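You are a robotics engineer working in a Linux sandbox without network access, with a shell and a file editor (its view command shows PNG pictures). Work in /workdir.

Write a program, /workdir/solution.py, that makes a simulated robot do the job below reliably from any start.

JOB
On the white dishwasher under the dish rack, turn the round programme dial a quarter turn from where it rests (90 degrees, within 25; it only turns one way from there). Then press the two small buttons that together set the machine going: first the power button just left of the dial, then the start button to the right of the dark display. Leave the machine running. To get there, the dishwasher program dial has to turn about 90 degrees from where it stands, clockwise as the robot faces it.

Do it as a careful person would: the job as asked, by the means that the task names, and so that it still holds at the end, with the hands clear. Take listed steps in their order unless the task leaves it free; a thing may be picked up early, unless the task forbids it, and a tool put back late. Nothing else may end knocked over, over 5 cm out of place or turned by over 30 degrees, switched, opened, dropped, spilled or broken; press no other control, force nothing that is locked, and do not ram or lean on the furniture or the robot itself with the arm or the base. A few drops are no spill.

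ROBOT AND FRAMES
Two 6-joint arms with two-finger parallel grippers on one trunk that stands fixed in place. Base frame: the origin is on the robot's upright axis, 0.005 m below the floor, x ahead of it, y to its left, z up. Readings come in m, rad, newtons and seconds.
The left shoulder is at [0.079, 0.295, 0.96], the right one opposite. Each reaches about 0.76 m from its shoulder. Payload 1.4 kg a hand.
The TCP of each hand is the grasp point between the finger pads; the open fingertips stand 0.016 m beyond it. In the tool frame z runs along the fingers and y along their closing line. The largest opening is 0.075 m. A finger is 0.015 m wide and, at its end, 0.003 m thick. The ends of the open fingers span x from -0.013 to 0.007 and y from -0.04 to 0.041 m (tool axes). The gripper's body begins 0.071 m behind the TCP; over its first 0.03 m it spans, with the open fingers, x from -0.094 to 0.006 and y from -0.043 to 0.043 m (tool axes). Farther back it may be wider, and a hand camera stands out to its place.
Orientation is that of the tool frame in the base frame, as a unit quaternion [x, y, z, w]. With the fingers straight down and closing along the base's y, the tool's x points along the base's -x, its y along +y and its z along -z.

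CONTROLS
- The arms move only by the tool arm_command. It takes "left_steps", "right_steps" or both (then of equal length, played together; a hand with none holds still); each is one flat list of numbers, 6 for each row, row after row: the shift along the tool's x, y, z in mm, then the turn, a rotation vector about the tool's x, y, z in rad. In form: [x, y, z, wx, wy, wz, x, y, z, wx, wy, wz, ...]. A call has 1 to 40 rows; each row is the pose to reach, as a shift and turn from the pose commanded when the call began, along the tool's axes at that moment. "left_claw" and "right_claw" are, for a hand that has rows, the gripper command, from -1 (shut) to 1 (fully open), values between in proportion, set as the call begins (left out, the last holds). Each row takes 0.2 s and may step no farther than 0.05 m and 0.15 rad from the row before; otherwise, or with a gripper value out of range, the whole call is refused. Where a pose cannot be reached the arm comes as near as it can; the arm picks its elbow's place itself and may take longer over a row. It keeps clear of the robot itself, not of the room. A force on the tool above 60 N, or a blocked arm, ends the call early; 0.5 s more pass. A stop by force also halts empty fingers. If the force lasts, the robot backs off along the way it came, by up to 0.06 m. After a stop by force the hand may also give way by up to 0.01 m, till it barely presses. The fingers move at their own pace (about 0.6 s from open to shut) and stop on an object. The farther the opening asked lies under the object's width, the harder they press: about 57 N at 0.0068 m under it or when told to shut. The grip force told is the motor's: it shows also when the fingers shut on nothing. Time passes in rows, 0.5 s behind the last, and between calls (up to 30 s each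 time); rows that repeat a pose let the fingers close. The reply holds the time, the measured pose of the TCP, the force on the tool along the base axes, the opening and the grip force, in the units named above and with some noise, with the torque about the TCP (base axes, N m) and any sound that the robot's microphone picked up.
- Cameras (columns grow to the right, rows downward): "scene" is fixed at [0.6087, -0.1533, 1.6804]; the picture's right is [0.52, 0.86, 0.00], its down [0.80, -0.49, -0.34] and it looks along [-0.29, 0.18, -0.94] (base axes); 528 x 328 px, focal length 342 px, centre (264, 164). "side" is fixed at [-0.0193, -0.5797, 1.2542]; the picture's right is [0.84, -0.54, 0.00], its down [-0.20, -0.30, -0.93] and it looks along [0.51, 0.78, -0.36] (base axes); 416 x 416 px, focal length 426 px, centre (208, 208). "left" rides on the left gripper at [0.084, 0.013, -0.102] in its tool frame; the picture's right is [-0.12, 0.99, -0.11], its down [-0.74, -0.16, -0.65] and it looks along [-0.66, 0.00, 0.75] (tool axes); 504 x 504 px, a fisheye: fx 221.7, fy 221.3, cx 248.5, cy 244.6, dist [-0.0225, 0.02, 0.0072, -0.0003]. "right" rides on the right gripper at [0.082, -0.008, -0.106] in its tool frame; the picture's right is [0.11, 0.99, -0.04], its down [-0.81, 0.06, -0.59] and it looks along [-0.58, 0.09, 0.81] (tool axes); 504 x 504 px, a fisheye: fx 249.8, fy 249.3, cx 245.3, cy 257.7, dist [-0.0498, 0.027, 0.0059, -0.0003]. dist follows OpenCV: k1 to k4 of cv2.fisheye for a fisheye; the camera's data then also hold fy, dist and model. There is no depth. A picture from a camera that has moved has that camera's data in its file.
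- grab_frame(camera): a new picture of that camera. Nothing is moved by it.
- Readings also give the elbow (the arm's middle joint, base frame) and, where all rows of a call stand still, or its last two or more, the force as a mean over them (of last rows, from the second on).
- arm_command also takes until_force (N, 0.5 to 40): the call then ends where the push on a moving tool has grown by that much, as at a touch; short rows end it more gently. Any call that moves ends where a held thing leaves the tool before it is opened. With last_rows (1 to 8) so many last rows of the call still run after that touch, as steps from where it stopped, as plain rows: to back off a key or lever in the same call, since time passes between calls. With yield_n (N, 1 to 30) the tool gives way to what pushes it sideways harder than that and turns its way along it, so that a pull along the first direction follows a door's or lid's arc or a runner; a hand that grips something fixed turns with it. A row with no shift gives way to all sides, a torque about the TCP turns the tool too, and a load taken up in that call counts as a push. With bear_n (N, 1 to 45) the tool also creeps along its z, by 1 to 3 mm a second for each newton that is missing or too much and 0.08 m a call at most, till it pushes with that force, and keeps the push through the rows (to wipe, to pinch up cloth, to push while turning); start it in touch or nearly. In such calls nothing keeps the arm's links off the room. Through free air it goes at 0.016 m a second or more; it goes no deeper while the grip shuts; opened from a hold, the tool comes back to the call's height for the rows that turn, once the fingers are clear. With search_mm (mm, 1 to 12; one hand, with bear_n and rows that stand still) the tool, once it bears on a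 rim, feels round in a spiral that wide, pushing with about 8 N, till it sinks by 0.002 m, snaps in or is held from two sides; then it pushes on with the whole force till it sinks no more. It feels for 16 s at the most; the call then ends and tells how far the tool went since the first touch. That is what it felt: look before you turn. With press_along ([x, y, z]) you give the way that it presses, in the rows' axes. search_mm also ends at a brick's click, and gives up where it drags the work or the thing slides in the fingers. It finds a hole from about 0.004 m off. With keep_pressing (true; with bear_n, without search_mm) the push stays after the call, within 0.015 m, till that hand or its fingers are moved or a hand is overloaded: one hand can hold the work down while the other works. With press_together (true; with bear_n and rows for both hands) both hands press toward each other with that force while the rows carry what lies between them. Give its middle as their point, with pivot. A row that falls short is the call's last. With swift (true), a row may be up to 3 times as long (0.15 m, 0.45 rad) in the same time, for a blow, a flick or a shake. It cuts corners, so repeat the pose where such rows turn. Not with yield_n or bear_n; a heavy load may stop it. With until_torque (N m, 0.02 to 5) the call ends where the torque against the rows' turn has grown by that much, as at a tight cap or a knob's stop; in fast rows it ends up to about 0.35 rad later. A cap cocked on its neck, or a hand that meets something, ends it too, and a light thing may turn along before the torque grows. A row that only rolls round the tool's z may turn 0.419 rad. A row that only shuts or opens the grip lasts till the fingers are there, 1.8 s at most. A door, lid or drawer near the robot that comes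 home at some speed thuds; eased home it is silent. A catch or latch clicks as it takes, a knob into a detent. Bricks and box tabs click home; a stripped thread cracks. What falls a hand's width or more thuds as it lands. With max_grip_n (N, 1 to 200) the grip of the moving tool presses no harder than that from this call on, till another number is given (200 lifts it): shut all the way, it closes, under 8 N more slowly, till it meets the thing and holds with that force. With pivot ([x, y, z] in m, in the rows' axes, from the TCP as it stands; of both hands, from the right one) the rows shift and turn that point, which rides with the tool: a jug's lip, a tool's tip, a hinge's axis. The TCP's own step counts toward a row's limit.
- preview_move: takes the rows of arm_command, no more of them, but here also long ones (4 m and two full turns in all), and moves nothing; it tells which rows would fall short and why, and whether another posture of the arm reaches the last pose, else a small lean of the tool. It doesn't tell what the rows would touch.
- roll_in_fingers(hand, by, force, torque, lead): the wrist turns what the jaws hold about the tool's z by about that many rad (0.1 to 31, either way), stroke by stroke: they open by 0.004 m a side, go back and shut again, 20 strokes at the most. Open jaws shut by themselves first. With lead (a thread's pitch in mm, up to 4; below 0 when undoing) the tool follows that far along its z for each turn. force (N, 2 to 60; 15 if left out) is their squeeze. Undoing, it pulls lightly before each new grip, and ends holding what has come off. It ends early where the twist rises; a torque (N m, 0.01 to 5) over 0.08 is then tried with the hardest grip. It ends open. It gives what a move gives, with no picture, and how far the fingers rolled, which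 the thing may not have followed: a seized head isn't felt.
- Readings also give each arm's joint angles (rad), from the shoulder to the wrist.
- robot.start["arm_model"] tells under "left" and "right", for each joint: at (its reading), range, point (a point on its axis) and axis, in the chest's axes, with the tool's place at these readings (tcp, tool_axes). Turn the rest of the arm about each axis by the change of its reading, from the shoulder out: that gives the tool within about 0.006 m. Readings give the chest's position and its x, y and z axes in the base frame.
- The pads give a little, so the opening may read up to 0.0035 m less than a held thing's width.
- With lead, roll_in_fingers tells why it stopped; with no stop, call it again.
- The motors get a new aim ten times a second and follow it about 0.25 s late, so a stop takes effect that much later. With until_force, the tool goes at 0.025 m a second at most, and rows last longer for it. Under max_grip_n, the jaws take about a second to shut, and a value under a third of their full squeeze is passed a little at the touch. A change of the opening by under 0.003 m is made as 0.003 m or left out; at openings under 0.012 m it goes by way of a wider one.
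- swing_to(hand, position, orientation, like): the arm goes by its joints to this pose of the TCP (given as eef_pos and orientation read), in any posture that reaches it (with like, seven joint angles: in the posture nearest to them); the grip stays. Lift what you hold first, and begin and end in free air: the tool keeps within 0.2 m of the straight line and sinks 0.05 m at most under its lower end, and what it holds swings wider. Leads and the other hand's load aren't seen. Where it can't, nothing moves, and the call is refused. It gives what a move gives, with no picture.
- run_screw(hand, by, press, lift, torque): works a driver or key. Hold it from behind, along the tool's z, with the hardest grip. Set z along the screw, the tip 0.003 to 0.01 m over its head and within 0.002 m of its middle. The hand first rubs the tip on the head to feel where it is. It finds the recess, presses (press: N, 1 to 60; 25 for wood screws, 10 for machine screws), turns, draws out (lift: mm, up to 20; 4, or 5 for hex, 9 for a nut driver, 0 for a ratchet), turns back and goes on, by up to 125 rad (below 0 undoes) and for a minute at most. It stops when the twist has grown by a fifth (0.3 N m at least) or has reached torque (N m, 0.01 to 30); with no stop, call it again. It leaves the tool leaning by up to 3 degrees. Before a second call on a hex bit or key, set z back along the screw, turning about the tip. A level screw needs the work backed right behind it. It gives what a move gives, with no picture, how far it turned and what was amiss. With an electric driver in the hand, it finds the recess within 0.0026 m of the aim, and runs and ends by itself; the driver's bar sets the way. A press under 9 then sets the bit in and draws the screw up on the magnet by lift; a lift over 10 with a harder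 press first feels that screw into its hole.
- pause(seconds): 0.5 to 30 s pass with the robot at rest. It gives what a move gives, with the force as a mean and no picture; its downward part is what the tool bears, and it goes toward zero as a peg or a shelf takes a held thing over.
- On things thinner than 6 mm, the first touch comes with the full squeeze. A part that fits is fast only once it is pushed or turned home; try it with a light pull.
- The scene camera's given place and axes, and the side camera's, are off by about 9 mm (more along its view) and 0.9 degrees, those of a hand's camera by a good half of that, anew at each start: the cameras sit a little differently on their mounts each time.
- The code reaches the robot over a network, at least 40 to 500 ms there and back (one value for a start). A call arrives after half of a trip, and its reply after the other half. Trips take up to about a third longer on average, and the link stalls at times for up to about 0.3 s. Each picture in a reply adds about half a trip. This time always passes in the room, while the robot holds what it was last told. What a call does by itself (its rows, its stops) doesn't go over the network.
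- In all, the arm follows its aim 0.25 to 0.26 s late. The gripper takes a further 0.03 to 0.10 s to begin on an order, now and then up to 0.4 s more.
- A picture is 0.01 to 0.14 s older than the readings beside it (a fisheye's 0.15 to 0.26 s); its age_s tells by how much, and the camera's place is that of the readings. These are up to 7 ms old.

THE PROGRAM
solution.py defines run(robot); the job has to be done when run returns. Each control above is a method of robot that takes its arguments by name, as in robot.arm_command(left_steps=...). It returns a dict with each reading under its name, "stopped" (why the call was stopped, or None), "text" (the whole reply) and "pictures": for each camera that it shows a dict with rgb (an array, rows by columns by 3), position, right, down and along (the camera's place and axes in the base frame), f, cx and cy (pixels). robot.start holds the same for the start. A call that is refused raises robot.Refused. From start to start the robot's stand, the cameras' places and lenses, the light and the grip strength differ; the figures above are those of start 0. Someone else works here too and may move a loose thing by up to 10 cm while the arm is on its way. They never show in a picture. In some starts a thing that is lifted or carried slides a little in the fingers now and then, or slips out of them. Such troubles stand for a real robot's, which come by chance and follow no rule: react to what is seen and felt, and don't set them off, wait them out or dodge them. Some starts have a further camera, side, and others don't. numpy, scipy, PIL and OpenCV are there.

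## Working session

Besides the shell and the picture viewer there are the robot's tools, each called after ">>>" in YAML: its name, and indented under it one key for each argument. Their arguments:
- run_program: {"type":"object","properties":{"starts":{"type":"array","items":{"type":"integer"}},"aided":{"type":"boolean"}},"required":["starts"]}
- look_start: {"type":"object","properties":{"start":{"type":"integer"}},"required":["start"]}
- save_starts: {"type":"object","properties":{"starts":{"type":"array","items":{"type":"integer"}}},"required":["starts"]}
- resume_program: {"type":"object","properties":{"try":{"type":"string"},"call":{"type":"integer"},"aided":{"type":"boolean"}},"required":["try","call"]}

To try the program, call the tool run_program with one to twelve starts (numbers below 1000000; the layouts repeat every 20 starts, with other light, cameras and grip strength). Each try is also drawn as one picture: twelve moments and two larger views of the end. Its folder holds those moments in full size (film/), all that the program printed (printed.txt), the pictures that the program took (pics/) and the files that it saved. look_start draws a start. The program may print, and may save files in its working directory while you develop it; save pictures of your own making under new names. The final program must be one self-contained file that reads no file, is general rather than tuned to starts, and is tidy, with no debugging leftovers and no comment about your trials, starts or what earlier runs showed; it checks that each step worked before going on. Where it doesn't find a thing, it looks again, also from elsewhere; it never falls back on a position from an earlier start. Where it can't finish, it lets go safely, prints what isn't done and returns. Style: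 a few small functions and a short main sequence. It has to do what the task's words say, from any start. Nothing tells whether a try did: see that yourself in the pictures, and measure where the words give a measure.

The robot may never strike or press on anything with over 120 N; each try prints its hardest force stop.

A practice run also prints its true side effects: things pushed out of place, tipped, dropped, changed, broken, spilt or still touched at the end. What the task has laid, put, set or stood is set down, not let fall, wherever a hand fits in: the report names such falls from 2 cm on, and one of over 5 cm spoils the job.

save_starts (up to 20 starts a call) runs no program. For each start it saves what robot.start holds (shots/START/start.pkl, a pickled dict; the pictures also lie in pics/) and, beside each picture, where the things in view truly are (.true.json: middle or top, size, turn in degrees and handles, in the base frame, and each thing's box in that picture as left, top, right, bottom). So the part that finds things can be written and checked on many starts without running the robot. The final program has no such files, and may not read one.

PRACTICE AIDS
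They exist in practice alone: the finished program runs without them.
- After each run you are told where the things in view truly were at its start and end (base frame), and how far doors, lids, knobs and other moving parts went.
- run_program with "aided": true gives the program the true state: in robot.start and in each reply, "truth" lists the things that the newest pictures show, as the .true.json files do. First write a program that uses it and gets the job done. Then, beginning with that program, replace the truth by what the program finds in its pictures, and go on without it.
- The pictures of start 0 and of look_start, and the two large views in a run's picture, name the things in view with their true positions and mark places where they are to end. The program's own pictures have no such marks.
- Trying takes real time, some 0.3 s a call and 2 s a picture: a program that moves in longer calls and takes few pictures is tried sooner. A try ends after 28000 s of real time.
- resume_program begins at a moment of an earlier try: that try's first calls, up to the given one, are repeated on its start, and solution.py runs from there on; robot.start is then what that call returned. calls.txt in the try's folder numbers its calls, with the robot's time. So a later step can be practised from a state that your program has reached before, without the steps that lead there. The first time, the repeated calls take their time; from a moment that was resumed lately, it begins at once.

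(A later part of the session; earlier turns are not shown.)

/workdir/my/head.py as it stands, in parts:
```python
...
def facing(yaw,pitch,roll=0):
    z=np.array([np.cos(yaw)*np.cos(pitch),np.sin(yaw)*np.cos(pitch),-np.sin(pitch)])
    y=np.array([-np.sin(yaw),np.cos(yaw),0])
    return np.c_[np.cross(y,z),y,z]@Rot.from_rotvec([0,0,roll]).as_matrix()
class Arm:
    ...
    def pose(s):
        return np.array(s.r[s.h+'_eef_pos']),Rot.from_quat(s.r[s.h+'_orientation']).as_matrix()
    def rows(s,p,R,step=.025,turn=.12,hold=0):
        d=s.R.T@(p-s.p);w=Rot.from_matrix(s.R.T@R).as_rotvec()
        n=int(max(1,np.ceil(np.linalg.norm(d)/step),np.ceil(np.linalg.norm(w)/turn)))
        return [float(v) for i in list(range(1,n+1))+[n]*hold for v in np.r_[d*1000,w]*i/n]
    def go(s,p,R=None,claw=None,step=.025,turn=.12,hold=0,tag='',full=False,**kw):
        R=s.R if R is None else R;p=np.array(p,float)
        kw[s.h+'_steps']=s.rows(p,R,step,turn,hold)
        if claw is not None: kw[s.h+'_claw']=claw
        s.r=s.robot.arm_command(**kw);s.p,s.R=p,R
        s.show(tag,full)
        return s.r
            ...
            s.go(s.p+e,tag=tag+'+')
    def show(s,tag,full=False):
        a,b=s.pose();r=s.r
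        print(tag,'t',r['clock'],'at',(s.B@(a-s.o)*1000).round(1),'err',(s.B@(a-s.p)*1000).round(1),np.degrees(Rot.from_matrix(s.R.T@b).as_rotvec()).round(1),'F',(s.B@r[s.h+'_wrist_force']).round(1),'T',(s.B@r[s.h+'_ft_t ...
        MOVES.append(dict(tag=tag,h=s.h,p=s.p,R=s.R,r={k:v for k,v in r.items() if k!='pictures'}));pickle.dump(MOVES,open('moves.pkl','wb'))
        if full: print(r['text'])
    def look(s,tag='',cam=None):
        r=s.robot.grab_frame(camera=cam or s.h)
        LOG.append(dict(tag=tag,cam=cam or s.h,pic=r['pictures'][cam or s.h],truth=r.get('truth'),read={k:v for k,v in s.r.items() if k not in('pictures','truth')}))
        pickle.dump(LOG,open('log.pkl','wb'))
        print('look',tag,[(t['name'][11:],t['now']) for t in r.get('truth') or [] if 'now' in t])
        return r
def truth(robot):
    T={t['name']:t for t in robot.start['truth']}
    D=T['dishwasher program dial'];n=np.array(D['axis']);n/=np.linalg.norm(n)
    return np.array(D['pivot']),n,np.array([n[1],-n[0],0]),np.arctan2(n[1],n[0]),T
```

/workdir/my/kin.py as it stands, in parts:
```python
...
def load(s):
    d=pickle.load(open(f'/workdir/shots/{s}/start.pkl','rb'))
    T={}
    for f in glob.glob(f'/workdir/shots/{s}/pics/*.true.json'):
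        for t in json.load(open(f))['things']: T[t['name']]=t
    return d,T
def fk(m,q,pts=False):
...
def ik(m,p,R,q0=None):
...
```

View /workdir/my/m.png

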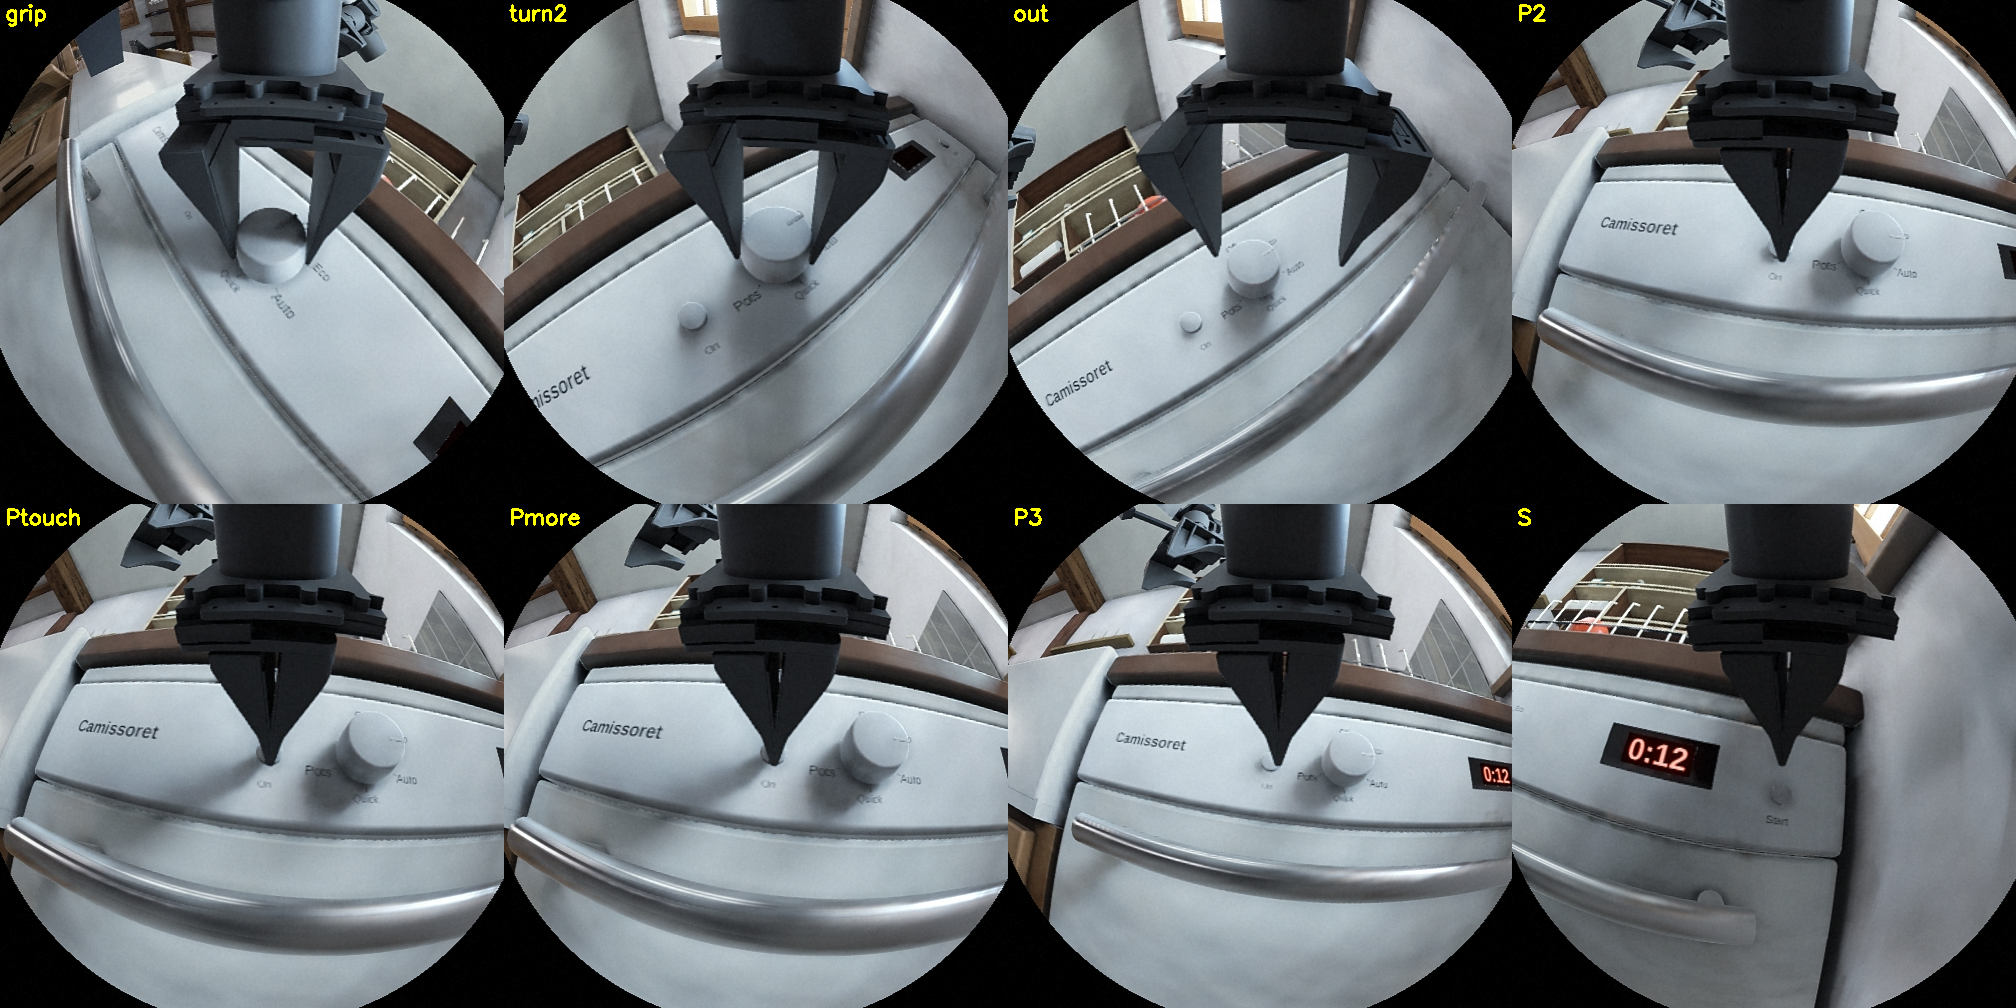

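```bash
cd /workdir/my && cat >> kin.py <<'E'
def jac(m,q):
    p0,R0=fk(m,q);J=[]
    for i in (0,1,3,4,5,6):
        qq=np.array(q,float);qq[i]+=1e-5;p,R=fk(m,qq)
        J.append(np.r_[p-p0,Rot.from_matrix(R@R0.T).as_rotvec()]/1e-5)
    return np.array(J).T
IDX=[0,1,3,4,5,6]
np.set_printoptions(precision=3,suppress=True,linewidth=200)
E
python3 -c "
from kin import *
for s in (0,4):
    d,T=load(s);m=d['arm_model']['right'];qp=np.array(m['at'])
    for e in pickle.load(open(f'../runs/004_start{s}/moves.pkl','rb')):
        if e['h']!='right' or e['tag']=='touch':continue
        r=e['r'];q=np.array(r['right_joint angles']);qc,_=ik(m,e['p'],e['R'],q)
        tau=jac(m,q).T@np.r_[r['right_wrist_force'],r['right_ft_torque']]
        print(s,e['tag'].ljust(6),'dq',((q-qp)[IDX]*1000).round().astype(int),'lag',((qc-q)[IDX]*1000).round().astype(int),'tau',-tau.round(1),((fk(m,q)[0]-r['right_eef_pos'])*1000).round(1) if e['tag'] in ('obs','S') else '');qp=q
"
```

```text
0 obs    dq [  -42  -223  1075 -1921   -72  -767] lag [ -2  12  14 -21  -4  -6] tau [-0.1  1.   1.   0.5  0.1 -0.1] [ 0.4 -0.  -0.4]
0 mid    dq [ 223  522 -237 -468  289  106] lag [  1  15 -15  -8   5   1] tau [ 0.6  0.5 -0.3 -0.  -0.2  0.1] 
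0 roll   dq [  53  412 -256 -414   77 -846] lag [  1  13 -10  -7  -9  -6] tau [ 0.6  1.6  0.2  0.6 -0.4  0.1] 
0 roll+  dq [  3  15 -18   0   0   0] lag [ 3 10 -5 -6 -5 -5] tau [ 0.3  1.2  0.2  0.5 -0.2  0.1] 
0 roll+  dq [0 0 0 0 0 0] lag [ 3  4  0 -5 -5 -5] tau [ 0.   0.5 -0.1  0.2 -0.1  0. ] 
0 in     dq [ -17   53 -167   96  -19    0] lag [-3 11 -9 13 -8 -7] tau [ 0.9  2.3  0.2  1.  -0.7  0.2] 
0 grip   dq [-6  3 -4 -1 -4 -7] lag [ 3  8 -5 14 -4  0] tau [ 0.   0.9  0.   0.4 -0.1  0. ] 
0 turn1  dq [-66 -47  47 -11 -78 775] lag [-1  0 -4 33  4 22] tau [-0.1  0.2 -0.3 -0.   0.2  0.1] 
0 turn2  dq [-71  19  18 -31 -87 794] lag [-1 15 -8 15 20 24] tau [-0.4  1.   0.1  0.8  0.5  0.1] 
0 open   dq [-2  4  0  0  5 14] lag [ 1 11 -8 15 15 10] tau [0.1 0.9 0.2 0.4 0.  0. ] 
0 out    dq [   9  -51  230 -149   19    2] lag [  7 -15   2   1  11   9] tau [ 0.8 -1.6 -0.4 -0.8 -0.3  0.2] 
0 P      dq [ 219  -56 -147  311  223 -737] lag [  5 -11  -7   8   1  -6] tau [ 0.2 -0.3 -1.2 -0.3 -0.2 -0. ] 
0 P2     dq [ -13   34 -139   84  -21   -9] lag [ -4  14 -14   9   0  -1] tau [-0.6  0.9 -0.4  0.2 -0.1  0.1] 
0 P2+    dq [ -6  22 -14  -2  -5   0] lag [ -4  12 -11   1  -1  -2] tau [ 0.6  0.9 -0.5  0.2 -0.4  0.1] 
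0 P2+    dq [ 0 -1  0  0  0  0] lag [ -3   7 -10   7   0  -2] tau [ 0.2  0.6 -0.1  0.2 -0.2  0. ] 
0 P2+    dq [0 0 0 0 0 0] lag [-3  1 -9 12  0 -2] tau [-0.2  0.2 -0.3  0.  -0.1 -0. ] 
0 more   dq [ -7  17 -70  42  -3   0] lag [ -1   8 -18   9  -2   0] tau [ 0.2  0.7 -1.4 -0.1 -0.4  0.1] 
0 P3     dq [  32  -73  255 -166   24    2] lag [  7 -19  11  -7  13   4] tau [-0.6 -1.3  0.3 -0.5  0.4 -0. ] 
0 S      dq [-721  -81  -82  196 -410  -64] lag [-6 12  5 -9 -4 -5] tau [-0.2  0.7 -0.8  0.1  0.  -0. ] [-0.4  0.2 -0.1]
0 S2     dq [   3  107 -189   80    2    0] lag [-3  7  9 -5 -1 -4] tau [-0.1  0.7 -0.8  0.   0.1 -0. ] 
0 S2+    dq [-3 16  2 -5 -2  0] lag [ -4   4  16 -23  -2  -5] tau [-0.2  1.1  0.8  0.4  0.  -0. ] 
0 S2+    dq [0 0 0 1 2 0] lag [ -3  -6  23 -20  -4  -4] tau [-0.4 -0.3  0.3 -0.   0.1 -0.1] 
0 S2+    dq [ 0 -2  7 -1 -2  0] lag [ -3 -13  22 -17  -2  -4] tau [-0.1 -0.5  0.3 -0.1 -0.  -0.1] 
0 more   dq [ -2   2 -16   1  -7   0] lag [  1  11 -15  10   9   1] tau [-0.1  1.  -1.   0.1  0.1 -0.1] 
0 S3     dq [ -12 -173  337 -141  -10   -2] lag [  3 -21  11  -8   9   1] tau [-0.7 -2.  -0.2 -0.6  0.1 -0.1] 
4 obs    dq [  229  -509  1063 -1615   -67  -493] lag [  2   7   7 -15 -10  -2] tau [-0.1  0.4  0.4  0.2  0.  -0.1] [ 0.3 -0.7 -0.2]
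4 mid    dq [  49 1025 -733 -497   40   28] lag [ 4 20 -9 -8  7  8] tau [ 0.3  0.6 -0.9  0.  -0.   0. ] 
4 roll   dq [  68  387 -402 -232   75 -776] lag [  3  11 -10  -2  -3  -6] tau [ 0.8  1.6  0.2  0.9 -0.4  0.1] 
4 roll+  dq [ 6 11 -8  0  2  0] lag [  0  10 -12  -2  -2  -6] tau [ 0.3  1.4  0.2  0.7 -0.2  0.1] 
4 in     dq [  -4   87 -254  148   -4    0] lag [  1  21 -23  18   0  -6] tau [-0.   0.9 -0.   0.6 -0.2  0. ] 
4 grip   dq [ -3   7 -10  -8   9  -6] lag [  4  14 -13  26  -9   0] tau [ 0.4  1.1  0.7  0.5 -0.1  0. ] 
4 turn1  dq [-53 -24  24  -4 -82 779] lag [-3 -8  3 36 13 18] tau [0.3 0.8 0.1 0.4 0.2 0.2] 
4 turn2  dq [-54  27 -31  14 -94 797] lag [ -9  16 -18  23  47  18] tau [-0.4 -0.1 -0.3  0.5  0.5  0.2] 
4 open   dq [-7  9 -5  9 33  9] lag [ -2   7 -13  14  14   9] tau [-0.   0.6 -0.3  0.5  0.3 -0. ] 
4 out    dq [  -7 -105  337 -206    2    0] lag [ -3 -17   6  -8   4   9] tau [ 0.4 -3.2 -1.1 -1.5 -0.3  0.3] 
4 P      dq [ 171  -73  -13  183  176 -770] lag [  5 -21  -3  10   5  -4] tau [ 0.  -1.1 -0.8 -0.3  0.  -0. ] 
4 P2     dq [  -2   44 -206  134   -2   -3] lag [ 2 15 -8  6  2 -1] tau [-0.   0.6 -0.2  0.3 -0.   0.1] 
4 P2+    dq [ 2 24 -3 -3  0  0] lag [  1  13 -12  -6   4  -1] tau [ 0.4  1.7  0.2  0.6 -0.2  0.1] 
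4 P2+    dq [ 0 -2 -7  5  0  0] lag [ 1  2 -7  4  3 -1] tau [ 0.1 -0.5 -0.3 -0.1 -0.  -0. ] 
4 P2+    dq [0 0 0 0 0 0] lag [ 1 -7 -3  9  4 -1] tau [-0.3 -0.9 -0.1 -0.3  0.1 -0.1] 
4 more   dq [ -3   2 -28  18   0   0] lag [  0  12 -12  11   0  -1] tau [-0.5  1.9  0.2  0.7  0.   0. ] 
4 P3     dq [   7  -94  297 -168    4    0] lag [  3 -20   7 -11   5   1] tau [ 0.3 -2.  -0.3 -0.9 -0.   0. ] 
4 S      dq [-498   52 -351  313 -191  -33] lag [ 1 12 -6  3  0 -3] tau [-0.6  2.4  0.1  0.6  0.3 -0.1] [-0.2 -0.2 -0.7]
4 S2     dq [   2  180 -375  197    0   -2] lag [  6  20 -24  11   6   1] tau [ 0.3  1.4 -0.2  0.2  0.2  0. ] 
4 S2+    dq [  4  12 -13   0   4   0] lag [  5  29 -31  10   6   1] tau [ 1.   0.9  0.1  0.2 -0.1  0. ] 
4 S2+    dq [ 1 11 -5  0  2  0] lag [  6  27 -33   7   6   2] tau [-0.   0.7 -0.2  0.   0.2  0. ] 
4 S2+    dq [0 0 0 0 0 0] lag [  6  23 -37  16   5   2] tau [ 0.4 -0.1 -0.3 -0.1 -0.   0. ] 
4 more   dq [ -1  14 -49  19  -2   0] lag [  1  22 -25  18   1   1] tau [ 0.1  0.9 -0.6  0.   0.2 -0.1] 
4 S3     dq [  -6 -309  676 -346   -4    2] lag [-5 -6 -3  4 -7 -4] tau [ 0.  -1.8 -0.  -0.5 -0.1 -0. ] 
```

```bash
cd /workdir && sed -n '/^def fk/,/^def facing/p' my/kin.py | sed '$d' >> my/head.py && echo "from scipy.optimize import least_squares" >> my/head.py && cat my/head.py > solution.py; cat >> solution.py <<'E'
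def run(robot):
    pv,n,r,yaw,T=truth(robot);up=np.array([0,0,1.]);m=robot.start['arm_model']['right']
    L=Arm(robot,'left');A=Arm(robot,'right');A.B=np.array([r,up,n]);A.o=pv
    L.go([.26,.30,1.08],facing(0,1.25),tag='lback')
    A.go([.36,-.04,.9],facing(.78,.5),tag='obs',hold=1,claw=-1)
    S=pv+r*.361*pv[2]-.0045*n-[0,0,.006]
    A.go(S-.12*n-.04*r+.03*up,facing(yaw-.3,.15),tag='S')
    tip=np.array([0,0,.016])
    def conf(target,q3):
        def f(x):
            q=np.array([x[0],x[1],0,q3,x[2],np.pi/2,0]);p,R=fk(m,q);t=p+R@tip
            d=target-[.06,-.3,.96];d/=np.linalg.norm(d)
            return np.r_[np.cross(d,t-target),.2*(R[2,2]-np.sin(np.arcsin(d[2])+.172))]
        x=least_squares(f,[.4,1.7,-.3]).x
        return np.array([x[0],x[1],0,q3,x[2],np.pi/2,0])
    tg=S+.025*r-.01*up
    for q3 in (1.,.7,.5,.4,.35,.3,.24):
        q=conf(tg,q3);p,R=fk(m,q)
        print(q,robot.preview_move(right_steps=A.rows(p,R,step=.003))['text'])
        A.go(p,R,step=.003,tag='q%.2f'%q3);print(A.r['right_joint angles'])
    d=tg-[.06,-.3,.96];d/=np.linalg.norm(d)
    for i in range(5):
        A.go(A.p+.001*d,tag='beyond');print(A.r['right_joint angles'])
    A.look('far');A.look('far','side');A.look('far','scene')
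    p,R=fk(m,conf(tg,.9));A.go(p,R,step=.003,tag='back');print(A.r['right_joint angles'])
    p,R=fk(m,conf(tg,1.2));A.r=robot.swing_to(hand='right',position=list(p),orientation=list(Rot.from_matrix(R).as_quat()));A.p,A.R=p,R;A.show('swing');print(A.r['right_joint angles'])
    A.go(A.p-.01*d,tag='back')
    A.go(A.p+.03*d,tag='fwd')
E
```

```text
(no output)
```

>>> run_program:
  starts: [4]
  aided: true

```text
start 4: the program ran to its end; ended at 40 s after 29 calls; force stops 0; side effects: none; picture: runs/005_start4/film.png
truly, at the start (base frame, m): dishwasher program dial middle [0.578, 0.177, 0.744], turned to 0.0 degrees (shut 0.0, open 240.0); dishwasher power button middle [0.544, 0.225, 0.738], slid to -0.0 (shut 0.0, open 0.002); dishwasher start button middle [0.768, -0.01, 0.738], slid to -0.0 (shut 0.0, open 0.002); red cup middle [0.636, 0.281, 0.921], turned -136.0 degrees; water glass middle [0.639, 0.383, 0.933], turned -136.0 degrees; water glass middle [0.705, 0.446, 0.933], turned -136.0 degrees; dish rack middle [0.757, 0.351, 0.922], turned -136.0 degrees
truly, at the end (base frame, m): dishwasher program dial middle [0.578, 0.177, 0.744], turned to 0.0 degrees (shut 0.0, open 240.0); dishwasher start button middle [0.768, -0.01, 0.738], slid to -0.0 (shut 0.0, open 0.002); dishwasher door middle [0.636, 0.18, 0.449], turned to -0.0 degrees (shut 0.0, open 88.0); red cup middle [0.636, 0.281, 0.921], turned -136.0 degrees; water glass middle [0.639, 0.383, 0.933], turned -136.0 degrees; dish rack middle [0.757, 0.351, 0.922], turned -136.0 degrees
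truly, parts that move: dishwasher program dial turns from 0 (shut) to 240 (open) degrees: 0 at the start, 0 to 0 on the way, 0 at the end; dishwasher power button slides from 0 (shut) to 2 (open) mm: -0 at the start, -0 to -0 on the way, -0 at the end; dishwasher start button slides from 0 (shut) to 2 (open) mm: -0 at the start, -0 to -0 on the way, -0 at the end; dishwasher door turns from 0 (shut) to 88 (open) degrees: -0 at the start, -0 to -0 on the way, -0 at the end
.5] F [ 2.9 -3.   5. ] T [-0.13  0.05  0.04] w 0.0 38.2  
[0.353, 1.808, 0.0, 0.361, -0.496, 1.566, -0.009]
[ 0.3566  1.8452  0.      0.3    -0.455   1.5708  0.    ] every row is in reach
q0.30 t 24.8 at [284.9  -4.4 -29.4] err [2.3 6.1 0.6] [-0.1 -0.6 -0.5] F [-1.   2.2 -2.8] T [-0.01  0.07 -0.04] w 0.0 38.7  
[0.353, 1.817, 0.0, 0.342, -0.48, 1.566, -0.009]
[ 0.3566  1.8745  0.      0.24   -0.4243  1.5708  0.    ] every row is in reach
q0.24 t 26.2 at [284.9  -4.4 -29.4] err [2.2 6.2 0.4] [-0.1 -0.6 -0.5] F [-1.7  2.5 -2.7] T [ 0.08  0.03 -0.03] w 0.0 39.3  
[0.353, 1.817, 0.0, 0.342, -0.48, 1.566, -0.009]
beyond t 27.2 at [282.8  -9.6 -29.3] err [-0.2  1.3 -0.4] [ 0.  -0.3 -0.3] F [-0.8  1.2 -0.7] T [ 0.02 -0.01 -0.1 ] w 0.0 38.8  
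[0.356, 1.862, 0.0, 0.264, -0.442, 1.571, -0.005]
beyond t 28.3 at [283.   -9.3 -29.2] err [-0.5  1.9 -1.2] [ 0.  -0.3 -0.3] F [ 0.5 -0.2 -0.8] T [ 0.03  0.01 -0.03] w 0.0 39.2  
[0.356, 1.862, 0.0, 0.264, -0.442, 1.571, -0.005]
beyond t 29.4 at [283.   -9.3 -29.2] err [-0.8  2.2 -2.1] [ 0.  -0.3 -0.3] F [ 0.3  0.6 -1.5] T [ 0.06  0.03 -0.01] w 0.0 39.1  {'right hand out of reach, approached as far as the arm can': 'row 1 (row 1: the arm is stretched; short by 0.003 m and 0.0 rad)'}
[0.356, 1.862, 0.0, 0.264, -0.442, 1.571, -0.005]
beyond t 30.4 at [283.  -19.1 -33.7] err [-1.2 -7.4 -7.4] [-0.   0.7 -0.5] F [ 1.8 -3.9  2.3] T [ 0.1   0.02 -0.05] w 0.0 39.4  
[0.353, 1.836, 0.0, 0.342, -0.476, 1.566, -0.009]
beyond t 31.5 at [282.9 -19.8 -33.9] err [-1.7 -7.8 -8.6] [-0.1  0.7 -0.4] F [ 0.4 -1.1 -1.6] T [ 0.04  0.03 -0.07] w 0.0 39.3  
[0.353, 1.838, 0.0, 0.34, -0.476, 1.566, -0.009]
look far [('program dial', 0.0), ('power button', -0.0), ('start button', -0.0), ('door', -0.0)]
look far [('program dial', 0.0), ('start button', -0.0), ('door', -0.0)]
look far [('program dial', 0.0), ('start button', -0.0), ('door', -0.0)]
back t 36.1 at [269.6 -16.  -60.7] err [ -2.5 -13.4  -6.5] [ 0.   1.4 -0.3] F [ 2.2 -6.2  8.5] T [-0.08  0.    0.03] w 0.0 39.5  
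[0.356, 1.557, 0.0, 0.929, -0.771, 1.573, -0.005]
swing t 37.4 at [259.6  -5.7 -83.7] err [ -0.9 -11.9  -2.6] [ 0.1  1.1 -0.3] F [ 3.3 -5.   6.8] T [-0.06 -0.03  0.01] w 0.0 39.3  
[0.356, 1.428, 0.0, 1.192, -0.909, 1.573, -0.005]
back t 38.4 at [256.3  -3.6 -92.3] err [ -0.4 -12.6  -2.4] [ 0.   1.3 -0.3] F [ 2.9 -4.8  6.4] T [-0.07 -0.01  0.04] w 0.0 39.6  
fwd t 39.7 at [269.6  12.  -61. ] err [ 1.5 11.6  2.5] [ 0.  -1.2 -0.3] F [-4.2  4.5 -9.6] T [ 0.14  0.01 -0.07] w 0.0 38.9
```

```bash
cd /workdir && cut -c1-200 runs/005_start4/printed.txt | sed -n 4,30p
```

```text
[ 0.3566  1.5045  0.      1.     -0.8143  1.5708  0.    ] every row is in reach
q1.00 t 15.5 at [270.1   7.3 -61. ] err [1.4 7.3 1.1] [-0.1 -0.9 -0.2] F [-3.1  3.4 -8.2] T [ 0.05  0.06 -0.02] w 0.0 39.1  
[0.354, 1.494, 0.0, 1.005, -0.822, 1.566, -0.005]
[ 0.3566  1.6501  0.      0.7    -0.66    1.5708  0.    ] every row is in reach
q0.70 t 18.4 at [279.3   2.1 -40.8] err [1.8 8.8 0.9] [-0.2 -0.9 -0.3] F [-3.4  4.1 -9.2] T [ 0.05  0.04 -0.05] w 0.0 39.6  
[0.354, 1.632, 0.0, 0.716, -0.674, 1.566, -0.007]
[ 0.3566  1.7475  0.      0.5    -0.5574  1.5708  0.    ] every row is in reach
q0.50 t 20.4 at [283.9  -1.4 -32.7] err [2.9 7.9 0.9] [-0.1 -0.8 -0.4] F [ -4.5   5.4 -10.5] T [ 0.11  0.07 -0.05] w 0.0 39.3  
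[0.353, 1.733, 0.0, 0.511, -0.569, 1.564, -0.009]
[ 0.3566  1.7963  0.      0.4    -0.5062  1.5708  0.    ] every row is in reach
q0.40 t 21.8 at [285.3  -2.7 -30.6] err [3.2 7.4 0.7] [-0.1 -0.8 -0.4] F [-3.   5.  -7.3] T [ 0.09  0.03 -0.06] w 0.0 38.9  
[0.353, 1.778, 0.0, 0.419, -0.522, 1.564, -0.009]
[ 0.3566  1.8207  0.      0.35   -0.4806  1.5708  0.    ] every row is in reach
q0.35 t 23.4 at [284.9  -2.7 -29.2] err [2.6 7.7 1.3] [-0.  -1.  -0.5] F [ 2.9 -3.   5. ] T [-0.13  0.05  0.04] w 0.0 38.2  
[0.353, 1.808, 0.0, 0.361, -0.496, 1.566, -0.009]
[ 0.3566  1.8452  0.      0.3    -0.455   1.5708  0.    ] every row is in reach
q0.30 t 24.8 at [284.9  -4.4 -29.4] err [2.3 6.1 0.6] [-0.1 -0.6 -0.5] F [-1.   2.2 -2.8] T [-0.01  0.07 -0.04] w 0.0 38.7  
[0.353, 1.817, 0.0, 0.342, -0.48, 1.566, -0.009]
[ 0.3566  1.8745  0.      0.24   -0.4243  1.5708  0.    ] every row is in reach
q0.24 t 26.2 at [284.9  -4.4 -29.4] err [2.2 6.2 0.4] [-0.1 -0.6 -0.5] F [-1.7  2.5 -2.7] T [ 0.08  0.03 -0.03] w 0.0 39.3  
[0.353, 1.817, 0.0, 0.342, -0.48, 1.566, -0.009]
beyond t 27.2 at [282.8  -9.6 -29.3] err [-0.2  1.3 -0.4] [ 0.  -0.3 -0.3] F [-0.8  1.2 -0.7] T [ 0.02 -0.01 -0.1 ] w 0.0 38.8  
[0.356, 1.862, 0.0, 0.264, -0.442, 1.571, -0.005]
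beyond t 28.3 at [283.   -9.3 -29.2] err [-0.5  1.9 -1.2] [ 0.  -0.3 -0.3] F [ 0.5 -0.2 -0.8] T [ 0.03  0.01 -0.03] w 0.0 39.2  
[0.356, 1.862, 0.0, 0.264, -0.442, 1.571, -0.005]
beyond t 29.4 at [283.   -9.3 -29.2] err [-0.8  2.2 -2.1] [ 0.  -0.3 -0.3] F [ 0.3  0.6 -1.5] T [ 0.06  0.03 -0.01] w 0.0 39.1  {'right hand out of reach, approached as far as the arm can': 'row 1 (ro
[0.356, 1.862, 0.0, 0.264, -0.442, 1.571, -0.005]
```

```bash
cd /workdir && python3 - <<'E'
s=open('my/head.py').read()
s=s.replace("    def show(","""    def creep(s,p,tag='',**kw):
        return s.go(p+s.p-s.pose()[0],tag=tag,step=.005,**kw)
    def show(""")
open('my/head.py','w').write(s)
E
cat my/head.py > solution.py; cat >> solution.py <<'E'
def press(A,B,R,tag,n):
    z=R[:,2];g=B-R@[-.001,0,.016];up=np.array([0,0,1.])
    A.go(g-.07*z,R,tag=tag,hold=1);A.look(tag+'0')
    for d in (.045,.03,.02,.012,.006,.003,0,-.003,-.006,-.009,-.012):
        r=A.creep(g-d*z,tag=tag+'%d'%(d*1000))
        if d in(.03,.012):A.look(tag+'%d'%(d*1000))
        if r.get('heard') or r['stopped'] or 'out of reach' in r['text']:break
    A.look(tag+'click')
    A.go(A.p-.05*z+.01*up,tag='back',hold=1);A.look(tag+'after')
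def run(robot):
    pv,n,r,yaw,T=truth(robot);up=np.array([0,0,1.])
    L=Arm(robot,'left');A=Arm(robot,'right');A.B=np.array([r,up,n]);A.o=pv
    if L.p[1]<.4: L.go([.26,.30,1.08],facing(0,1.25),tag='lback')
    A.go([.33,-.04,.88],facing(.78,.45),tag='obs',hold=1)
    A.look('obs')
    A.go(pv-.13*n+.03*up+.05*r,facing(yaw,.35),tag='mid',hold=1);A.look('mid')
    R=facing(yaw,0.12,-.8);z=R[:,2];g=pv-.024*n
    A.go(g-.06*z,facing(yaw,.2),tag='near',hold=1);A.look('near')
    A.go(g-.045*z,R,tag='roll',hold=1)
    A.creep(g-.03*z,tag='c1');A.look('roll')
    A.creep(g-.015*z,tag='c2')
    A.creep(g,tag='c3')
    A.go(A.p,claw=-1,max_grip_n=25,hold=5,tag='grip');A.look('grip')
    A.go(A.p,Rot.from_rotvec(n*1.6).as_matrix()@A.R,turn=.08,tag='turn2');A.look('turn2')
    A.go(A.p,claw=1,hold=3,tag='open',max_grip_n=200)
    A.go(A.p-.045*n+.01*up,tag='out')
    A.go(g-.06*z,facing(yaw,.2),tag='near',hold=1);A.look('check')
    A.go(A.p,claw=-1)
    press(A,pv-r*.0768*pv[2]-.005*n-[0,0,.006],facing(yaw,.2),'P',n)
    A.go(pv+r*.15-.09*n+.01*up,facing(yaw-.1,.2),hold=1,tag='D');A.look('D')
    press(A,pv+r*.361*pv[2]-.005*n-[0,0,.006],facing(yaw-.35,.14),'S',n)
    for i in range(2):
        print(robot.pause(seconds=8).get('heard'))
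        A.look('end%d'%i)
    print(' '*1600)
E
```

```text
(no output)
```

>>> run_program:
  starts: [1,2,3,5,7,11]
  aided: true

```text
start 1: the program ran to its end; ended at 91 s after 56 calls; force stops 0; side effects: none; picture: runs/006_start1/film.png
truly, at the start (base frame, m): dishwasher program dial middle [0.511, 0.186, 0.844], turned to 0.0 degrees (shut 0.0, open 240.0); dishwasher power button middle [0.477, 0.242, 0.838], slid to -0.0 (shut 0.0, open 0.002); water glass middle [0.595, 0.415, 1.057], turned -140.0 degrees; water glass middle [0.673, 0.48, 1.057], turned -140.0 degrees; red cup middle [0.583, 0.3, 1.044], turned -140.0 degrees
truly, at the end (base frame, m): dishwasher program dial middle [0.511, 0.186, 0.844], turned to 90.6 degrees (shut 0.0, open 240.0); dishwasher start button middle [0.713, -0.038, 0.838], slid to -0.0 (shut 0.0, open 0.002); water glass middle [0.595, 0.415, 1.057], turned -140.0 degrees; water glass middle [0.673, 0.48, 1.057], turned -140.0 degrees; red cup middle [0.583, 0.3, 1.044], turned -140.0 degrees; dishwasher door middle [0.577, 0.186, 0.511], turned to -0.0 degrees (shut 0.0, open 88.0)
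truly, parts that move: dishwasher program dial turns from 0 (shut) to 240 (open) degrees: 0 at the start, 0 to 90.6 on the way, 90.6 at the end; dishwasher power button slides from 0 (shut) to 2 (open) mm: -0 at the start, -0 to 1.7 on the way, -0 at the end; dishwasher start button slides from 0 (shut) to 2 (open) mm: -0 at the start, -0 to 2.2 on the way, -0 at the end; dishwasher door turns from 0 (shut) to 88 (open) degrees: -0 at the start, -0 to -0 on the way, -0 at the end
0.3] F [-2.   2.5 -5.4] T [ 0.06  0.03 -0.09] w 0.0 43.3  
S3 t 67.6 at [297.9  -5.5 -23.1] err [-1.4  7.2  0.1] [ 0.1 -0.6 -0.2] F [-2.7  2.3 -7.1] T [ 0.1  -0.02 -0.07] w 0.0 43.3  
S0 t 68.6 at [299.   -4.2 -20.3] err [-1.6  7.8 -0.2] [ 0.1 -0.6 -0.2] F [-2.9  2.4 -6.3] T [ 0.02  0.02 -0.03] w 0.0 42.8  
S-3 t 69.6 at [299.6  -4.7 -17.6] err [-2.2  8.3 -0.6] [-0.1 -0.5 -0.2] F [ -4.    4.7 -13.6] T [-0.02  0.03  0.01] w 0.0 43.5  {'heard': 'click'}
look Sclick [('program dial', 90.6), ('start button', 0.0022), ('door', -0.0)]
back t 71.8 at [284.1  -3.1 -62.5] err [-0.7 -7.1  1.1] [-0.1  0.9 -0.3] F [ 2.3 -3.7  5.8] T [-0.02  0.03 -0.05] w 0.0 43.3  
look Safter [('program dial', 90.6), ('start button', -0.0), ('door', -0.0)]
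None
look end0 [('program dial', 90.6), ('start button', -0.0), ('door', -0.0)]
None
look end1 [('program dial', 90.6), ('start button', -0.0), ('door', -0.0)]

start 2: the program ran to its end; ended at 81 s after 60 calls; force stops 0; side effects: none; picture: runs/006_start2/film.png
truly, at the start (base frame, m): dishwasher program dial middle [0.543, 0.092, 0.728], turned to 0.0 degrees (shut 0.0, open 240.0); dishwasher power button middle [0.513, 0.139, 0.722], slid to -0.0 (shut 0.0, open 0.002); red cup middle [0.605, 0.189, 0.9], turned -140.0 degrees; water glass middle [0.614, 0.288, 0.911], turned -140.0 degrees; water glass middle [0.681, 0.345, 0.911], turned -140.0 degrees; dish rack middle [0.727, 0.251, 0.9], turned -140.0 degrees
truly, at the end (base frame, m): dishwasher program dial middle [0.543, 0.092, 0.728], turned to 91.2 degrees (shut 0.0, open 240.0); dishwasher power button middle [0.513, 0.139, 0.722], slid to -0.0 (shut 0.0, open 0.002); dishwasher start button middle [0.717, -0.1, 0.722], slid to -0.0 (shut 0.0, open 0.002); dishwasher door middle [0.6, 0.092, 0.441], turned to -0.0 degrees (shut 0.0, open 88.0); red cup middle [0.605, 0.189, 0.9], turned -140.0 degrees; water glass middle [0.614, 0.288, 0.911], turned -140.0 degrees; dish rack middle [0.727, 0.251, 0.9], turned -140.0 degrees
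truly, parts that move: dishwasher program dial turns from 0 (shut) to 240 (open) degrees: 0 at the start, 0 to 91.2 on the way, 91.2 at the end; dishwasher power button slides from 0 (shut) to 2 (open) mm: -0 at the start, -0 to 1.3 on the way, -0 at the end; dishwasher start button slides from 0 (shut) to 2 (open) mm: -0 at the start, -0 to 0.7 on the way, -0 at the end; dishwasher door turns from 0 (shut) to 88 (open) degrees: -0 at the start, -0 to -0 on the way, -0 at the end
 1.4  3.  18. ] [-0.1 -0.5 -0.5] F [-3.5  6.4 -8.5] T [ 0.1   0.06 -0.06] w 0.0 37.8  
S-6 t 60.3 at [259.4  -4.9 -14.6] err [ 1.4  3.7 17.8] [-0.1 -0.5 -0.5] F [-2.3  3.4 -8.1] T [ 0.11  0.11 -0.07] w 0.0 38.0  
S-9 t 61.2 at [261.7  -6.4 -11.9] err [ 2.7  3.3 17.5] [ 0.2 -0.6 -0.5] F [-2.7  4.5 -7.5] T [ 0.11  0.03 -0.08] w 0.0 37.5  {'heard': 'click'}
look Sclick [('program dial', 91.2), ('power button', -0.0), ('start button', 0.0002), ('door', -0.0)]
back t 62.8 at [241.2  -4.6 -59.8] err [ -0.8 -11.9  16.1] [ 0.2  1.1 -0.4] F [ 1.5 -3.9  4.5] T [-0.05 -0.02  0.05] w 0.0 37.9  
look Safter [('program dial', 91.2), ('power button', -0.0), ('start button', -0.0), ('door', -0.0)]
None
look end0 [('program dial', 91.2), ('power button', -0.0), ('start button', -0.0), ('door', -0.0)]
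None
look end1 [('program dial', 91.2), ('power button', -0.0), ('start button', -0.0), ('door', -0.0)]

start 3: the program ran to its end; ended at 76 s after 60 calls; force stops 1, the hardest at 61 N; side effects: none; picture: runs/006_start3/film.png
truly, at the start (base frame, m): dishwasher program dial middle [0.535, 0.066, 0.741], turned to 0.0 degrees (shut 0.0, open 240.0); dishwasher power button middle [0.507, 0.116, 0.736], slid to -0.0 (shut 0.0, open 0.002); water glass middle [0.617, 0.268, 0.931], turned -142.0 degrees; washing-up liquid middle [0.611, 0.763, 0.931], turned -72.0 degrees; water glass middle [0.689, 0.324, 0.931], turned -142.0 degrees; cold tap lever middle [0.564, 0.842, 0.926], turned to 0.0 degrees (shut 0.0, open 90.0); soda crystals jar middle [0.747, 0.598, 0.962], turned -43.0 degrees; red cup middle [0.604, 0.165, 0.919], turned -142.0 degrees; water glass middle [0.76, 0.38, 0.931], turned -142.0 degrees
truly, at the end (base frame, m): dishwasher program dial middle [0.535, 0.066, 0.741], turned to 92.3 degrees (shut 0.0, open 240.0); dishwasher start button middle [0.709, -0.14, 0.736], slid to -0.0 (shut 0.0, open 0.002); water glass middle [0.617, 0.268, 0.931], turned -142.0 degrees; dishwasher door middle [0.594, 0.063, 0.444], turned to -0.0 degrees (shut 0.0, open 88.0); washing-up liquid middle [0.611, 0.763, 0.931], turned -72.0 degrees; water glass middle [0.689, 0.324, 0.931], turned -142.0 degrees; red cup middle [0.604, 0.165, 0.919], turned -142.0 degrees; cold tap lever middle [0.564, 0.842, 0.926], turned to 0.0 degrees (shut 0.0, open 90.0); soda crystals jar middle [0.747, 0.598, 0.962], turned -43.0 degrees; dish rack middle [0.733, 0.226, 0.92], turned -142.0 degrees; water glass middle [0.76,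 0.38, 0.931], turned -142.0 degrees
truly, parts that move: dishwasher program dial turns from 0 (shut) to 240 (open) degrees: 0 at the start, 0 to 92.6 on the way, 92.3 at the end; dishwasher power button slides from 0 (shut) to 2 (open) mm: -0 at the start, -0 to -0 on the way, -0 at the end; cold tap lever turns from 0 (shut) to 90 (open) degrees: 0 at the start, 0 to 0 on the way, 0 at the end; dishwasher start button slides from 0 (shut) to 2 (open) mm: -0 at the start, -0 to -0 on the way, -0 at the end; tap spout turns from 0 (shut) to 60 (open) degrees: -14 at the start, -14 to -14 on the way, -14 at the end; dishwasher door turns from 0 (shut) to 88 (open) degrees: -0 at the start, -0 to -0 on the way, -0 at the end
] w 0.0 0.1 stopped in row 2 (right hand): the force on the tool passed its limit at 61 N (the readings are from after the stop); the commanded pose is now the measured one {'stops so far': '1, the hardest at 61 N', 'stopped in row 2 (right hand)': 'the force on the tool passed its limit at 61 N (the readings are from after the stop); the commanded pose is now the measured one'}
look Sclick [('program dial', 92.3), ('door', -0.0), ('ver', 0.0)]
back t 58.8 at [243.5   0.3 -69.4] err [ -4.3 -11.   25.4] [-1.2  0.2 -0.1] F [ 1.4 -4.   4. ] T [-0.05 -0.04  0.04] w 0.0 0.0  {'stops so far': '1, the hardest at 61 N'}
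look Safter [('program dial', 92.3), ('start button', -0.0), ('door', -0.0), ('ver', 0.0)]
None
look end0 [('program dial', 92.3), ('start button', -0.0), ('door', -0.0), ('ver', 0.0)]
None
look end1 [('program dial', 92.3), ('start button', -0.0), ('door', -0.0), ('ver', 0.0)]

start 5: the program ran to its end; ended at 78 s after 61 calls; force stops 0; side effects: none; picture: runs/006_start5/film.png
truly, at the start (base frame, m): dishwasher program dial middle [0.516, 0.204, 0.753], turned to 0.0 degrees (shut 0.0, open 240.0); dishwasher power button middle [0.479, 0.249, 0.747], slid to -0.0 (shut 0.0, open 0.002); red cup middle [0.568, 0.311, 0.931], turned -133.0 degrees; water glass middle [0.566, 0.414, 0.943], turned -133.0 degrees; water glass middle [0.628, 0.481, 0.943], turned -133.0 degrees; dish rack middle [0.686, 0.388, 0.931], turned -133.0 degrees
truly, at the end (base frame, m): dishwasher program dial middle [0.516, 0.204, 0.753], turned to 90.6 degrees (shut 0.0, open 240.0); dishwasher start button middle [0.717, 0.026, 0.747], slid to -0.0 (shut 0.0, open 0.002); red cup middle [0.568, 0.311, 0.931], turned -133.0 degrees; water glass middle [0.566, 0.414, 0.943], turned -133.0 degrees; dishwasher door middle [0.574, 0.21, 0.456], turned to -0.0 degrees (shut 0.0, open 88.0); dish rack middle [0.686, 0.388, 0.931], turned -133.0 degrees; water glass middle [0.628, 0.481, 0.943], turned -133.0 degrees
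truly, parts that move: dishwasher program dial turns from 0 (shut) to 240 (open) degrees: 0 at the start, 0 to 90.6 on the way, 90.6 at the end; dishwasher power button slides from 0 (shut) to 2 (open) mm: -0 at the start, -0 to 1.9 on the way, -0 at the end; dishwasher start button slides from 0 (shut) to 2 (open) mm: -0 at the start, -0 to 1.2 on the way, -0 at the end; dishwasher door turns from 0 (shut) to 88 (open) degrees: -0 at the start, -0 to -0 on the way, -0 at the end
.5 -0.2] F [-2.8  2.5 -5.3] T [ 0.04  0.05 -0.07] w 0.0 41.6  
S-3 t 57.6 at [267.2  -5.  -17. ] err [-0.2  7.6  1.9] [-0.4 -0.5 -0.2] F [-2.6  3.6 -7.1] T [ 0.03  0.04 -0.03] w 0.0 41.9  
S-6 t 58.4 at [268.6  -6.1 -14.8] err [0.  7.1 1.5] [-0.4 -0.5 -0.2] F [-3.7  4.9 -9.9] T [ 0.07  0.04 -0.06] w 0.0 42.0  
S-9 t 59.1 at [269.4  -6.2 -12. ] err [0.  6.9 1.2] [-0.4 -0.4 -0.2] F [ -4.2   5.1 -10. ] T [ 0.11  0.01 -0.1 ] w 0.0 42.3  {'heard': 'click'}
look Sclick [('program dial', 90.6), ('start button', 0.0012), ('door', -0.0)]
back t 60.7 at [252.1  -4.4 -60.7] err [-0.3 -8.3 -1. ] [-0.3  1.  -0.2] F [ 2.1 -3.7  4.2] T [-0.04  0.02 -0.02] w 0.0 42.0  
look Safter [('program dial', 90.6), ('start button', -0.0), ('door', -0.0)]
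None
look end0 [('program dial', 90.6), ('start button', -0.0), ('door', -0.0)]
None
look end1 [('program dial', 90.6), ('start button', -0.0), ('door', -0.0)]

start 7: the program ran to its end; ended at 105 s after 62 calls; force stops 2, the hardest at 65 N; side effects: none; picture: runs/006_start7/film.png
truly, at the start (base frame, m): dishwasher program dial middle [0.466, 0.258, 0.814], turned to 0.0 degrees (shut 0.0, open 240.0); dishwasher power button middle [0.424, 0.305, 0.807], slid to -0.0 (shut 0.0, open 0.002); water glass middle [0.508, 0.491, 1.021], turned -130.0 degrees; red cup middle [0.516, 0.379, 1.008], turned -130.0 degrees; water glass middle [0.571, 0.567, 1.021], turned -130.0 degrees; dish rack middle [0.641, 0.47, 1.009], turned -130.0 degrees
truly, at the end (base frame, m): dishwasher program dial middle [0.466, 0.258, 0.814], turned to 91.5 degrees (shut 0.0, open 240.0); dishwasher start button middle [0.697, 0.077, 0.807], slid to -0.0 (shut 0.0, open 0.002); water glass middle [0.508, 0.491, 1.021], turned -130.0 degrees; red cup middle [0.516, 0.379, 1.008], turned -130.0 degrees; water glass middle [0.571, 0.567, 1.021], turned -130.0 degrees; dishwasher door middle [0.53, 0.269, 0.489], turned to -0.0 degrees (shut 0.0, open 88.0); dish rack middle [0.641, 0.47, 1.009], turned -130.0 degrees
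truly, parts that move: dishwasher program dial turns from 0 (shut) to 240 (open) degrees: 0 at the start, 0 to 91.5 on the way, 91.5 at the end; dishwasher power button slides from 0 (shut) to 2 (open) mm: -0 at the start, -0 to -0 on the way, -0 at the end; dishwasher start button slides from 0 (shut) to 2 (open) mm: -0 at the start, -0 to 0.3 on the way, -0 at the end; dishwasher door turns from 0 (shut) to 88 (open) degrees: -0 at the start, -0 to 0.1 on the way, -0 at the end
[ 4.4  7.7 -2.6] F [ 0.1  1.3 -0.2] T [-0.15 -0.05  0.03] w 0.0 0.0 stopped in row 2 (right hand): the force on the tool passed its limit at 65 N (the readings are from after the stop); the commanded pose is now the measured one {'stops so far': '2, the hardest at 65 N', 'stopped in row 2 (right hand)': 'the force on the tool passed its limit at 65 N (the readings are from after the stop); the commanded pose is now the measured one'}
look Sclick [('program dial', 91.5), ('door', -0.0)]
back t 84.8 at [273.5   7.9 -60.1] err [ -3.   22.4 -39.3] [ 4.   6.6 -2.5] F [ 1.4 -1.9  5.7] T [-0.06  0.   -0.01] w 0.0 0.0  {'stops so far': '2, the hardest at 65 N'}
look Safter [('program dial', 91.5), ('start button', -0.0), ('door', -0.0)]
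None
look end0 [('program dial', 91.5), ('start button', -0.0), ('door', -0.0)]
None
look end1 [('program dial', 91.5), ('start button', -0.0), ('door', -0.0)]

start 11: the program ran to its end; ended at 99 s after 60 calls; force stops 1, the hardest at 66 N; side effects: none; picture: runs/006_start11/film.png
truly, at the start (base frame, m): dishwasher program dial middle [0.471, 0.25, 0.708], turned to 0.0 degrees (shut 0.0, open 240.0); dishwasher power button middle [0.433, 0.291, 0.702], slid to -0.0 (shut 0.0, open 0.002); red cup middle [0.512, 0.357, 0.879], turned -129.0 degrees; water glass middle [0.503, 0.456, 0.891], turned -129.0 degrees; water glass middle [0.557, 0.525, 0.891], turned -129.0 degrees; dish rack middle [0.62, 0.441, 0.88], turned -129.0 degrees
truly, at the end (base frame, m): dishwasher program dial middle [0.471, 0.25, 0.708], turned to 89.6 degrees (shut 0.0, open 240.0); dishwasher start button middle [0.678, 0.096, 0.702], slid to -0.0 (shut 0.0, open 0.002); red cup middle [0.512, 0.357, 0.879], turned -129.0 degrees; water glass middle [0.503, 0.456, 0.891], turned -129.0 degrees; dishwasher door middle [0.526, 0.261, 0.422], turned to -0.0 degrees (shut 0.0, open 88.0); dish rack middle [0.62, 0.441, 0.88], turned -129.0 degrees; water glass middle [0.557, 0.525, 0.891], turned -129.0 degrees
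truly, parts that move: dishwasher program dial turns from 0 (shut) to 240 (open) degrees: 0 at the start, 0 to 89.6 on the way, 89.6 at the end; dishwasher power button slides from 0 (shut) to 2 (open) mm: -0 at the start, -0 to -0 on the way, -0 at the end; dishwasher start button slides from 0 (shut) to 2 (open) mm: -0 at the start, -0 to 1.8 on the way, -0 at the end; dishwasher door turns from 0 (shut) to 88 (open) degrees: -0 at the start, -0 to -0 on the way, -0 at the end
] T [ 0.09  0.01 -0.1 ] w 0.0 0.0  {'stops so far': '1, the hardest at 66 N'}
S0 t 76.4 at [250.   -5.6 -20.3] err [ -1.6  19.3 -16.3] [ 2.2 -2.2 -0.3] F [-3.8  5.9 -9.7] T [ 0.08  0.01 -0.07] w 0.0 0.1  {'stops so far': '1, the hardest at 66 N'}
S-3 t 77.4 at [251.3  -6.1 -18.3] err [ -1.4  18.4 -17.4] [ 2.1 -2.3 -0.3] F [ -7.3  12.2 -21.7] T [ 0.04  0.03 -0.06] w 0.0 0.0  {'heard': 'click', 'stops so far': '1, the hardest at 66 N'}
look Sclick [('program dial', 89.6), ('door', -0.0)]
back t 79.6 at [232.   -5.3 -69.5] err [ -3.7   2.2 -22.1] [ 2.1 -0.4 -0.4] F [ 2.4 -7.7  7.1] T [-0.14  0.06  0.03] w 0.0 0.0  {'stops so far': '1, the hardest at 66 N'}
look Safter [('program dial', 89.6), ('start button', -0.0), ('door', -0.0)]
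None
look end0 [('program dial', 89.6), ('start button', -0.0), ('door', -0.0)]
None
look end1 [('program dial', 89.6), ('start button', -0.0), ('door', -0.0)]
```

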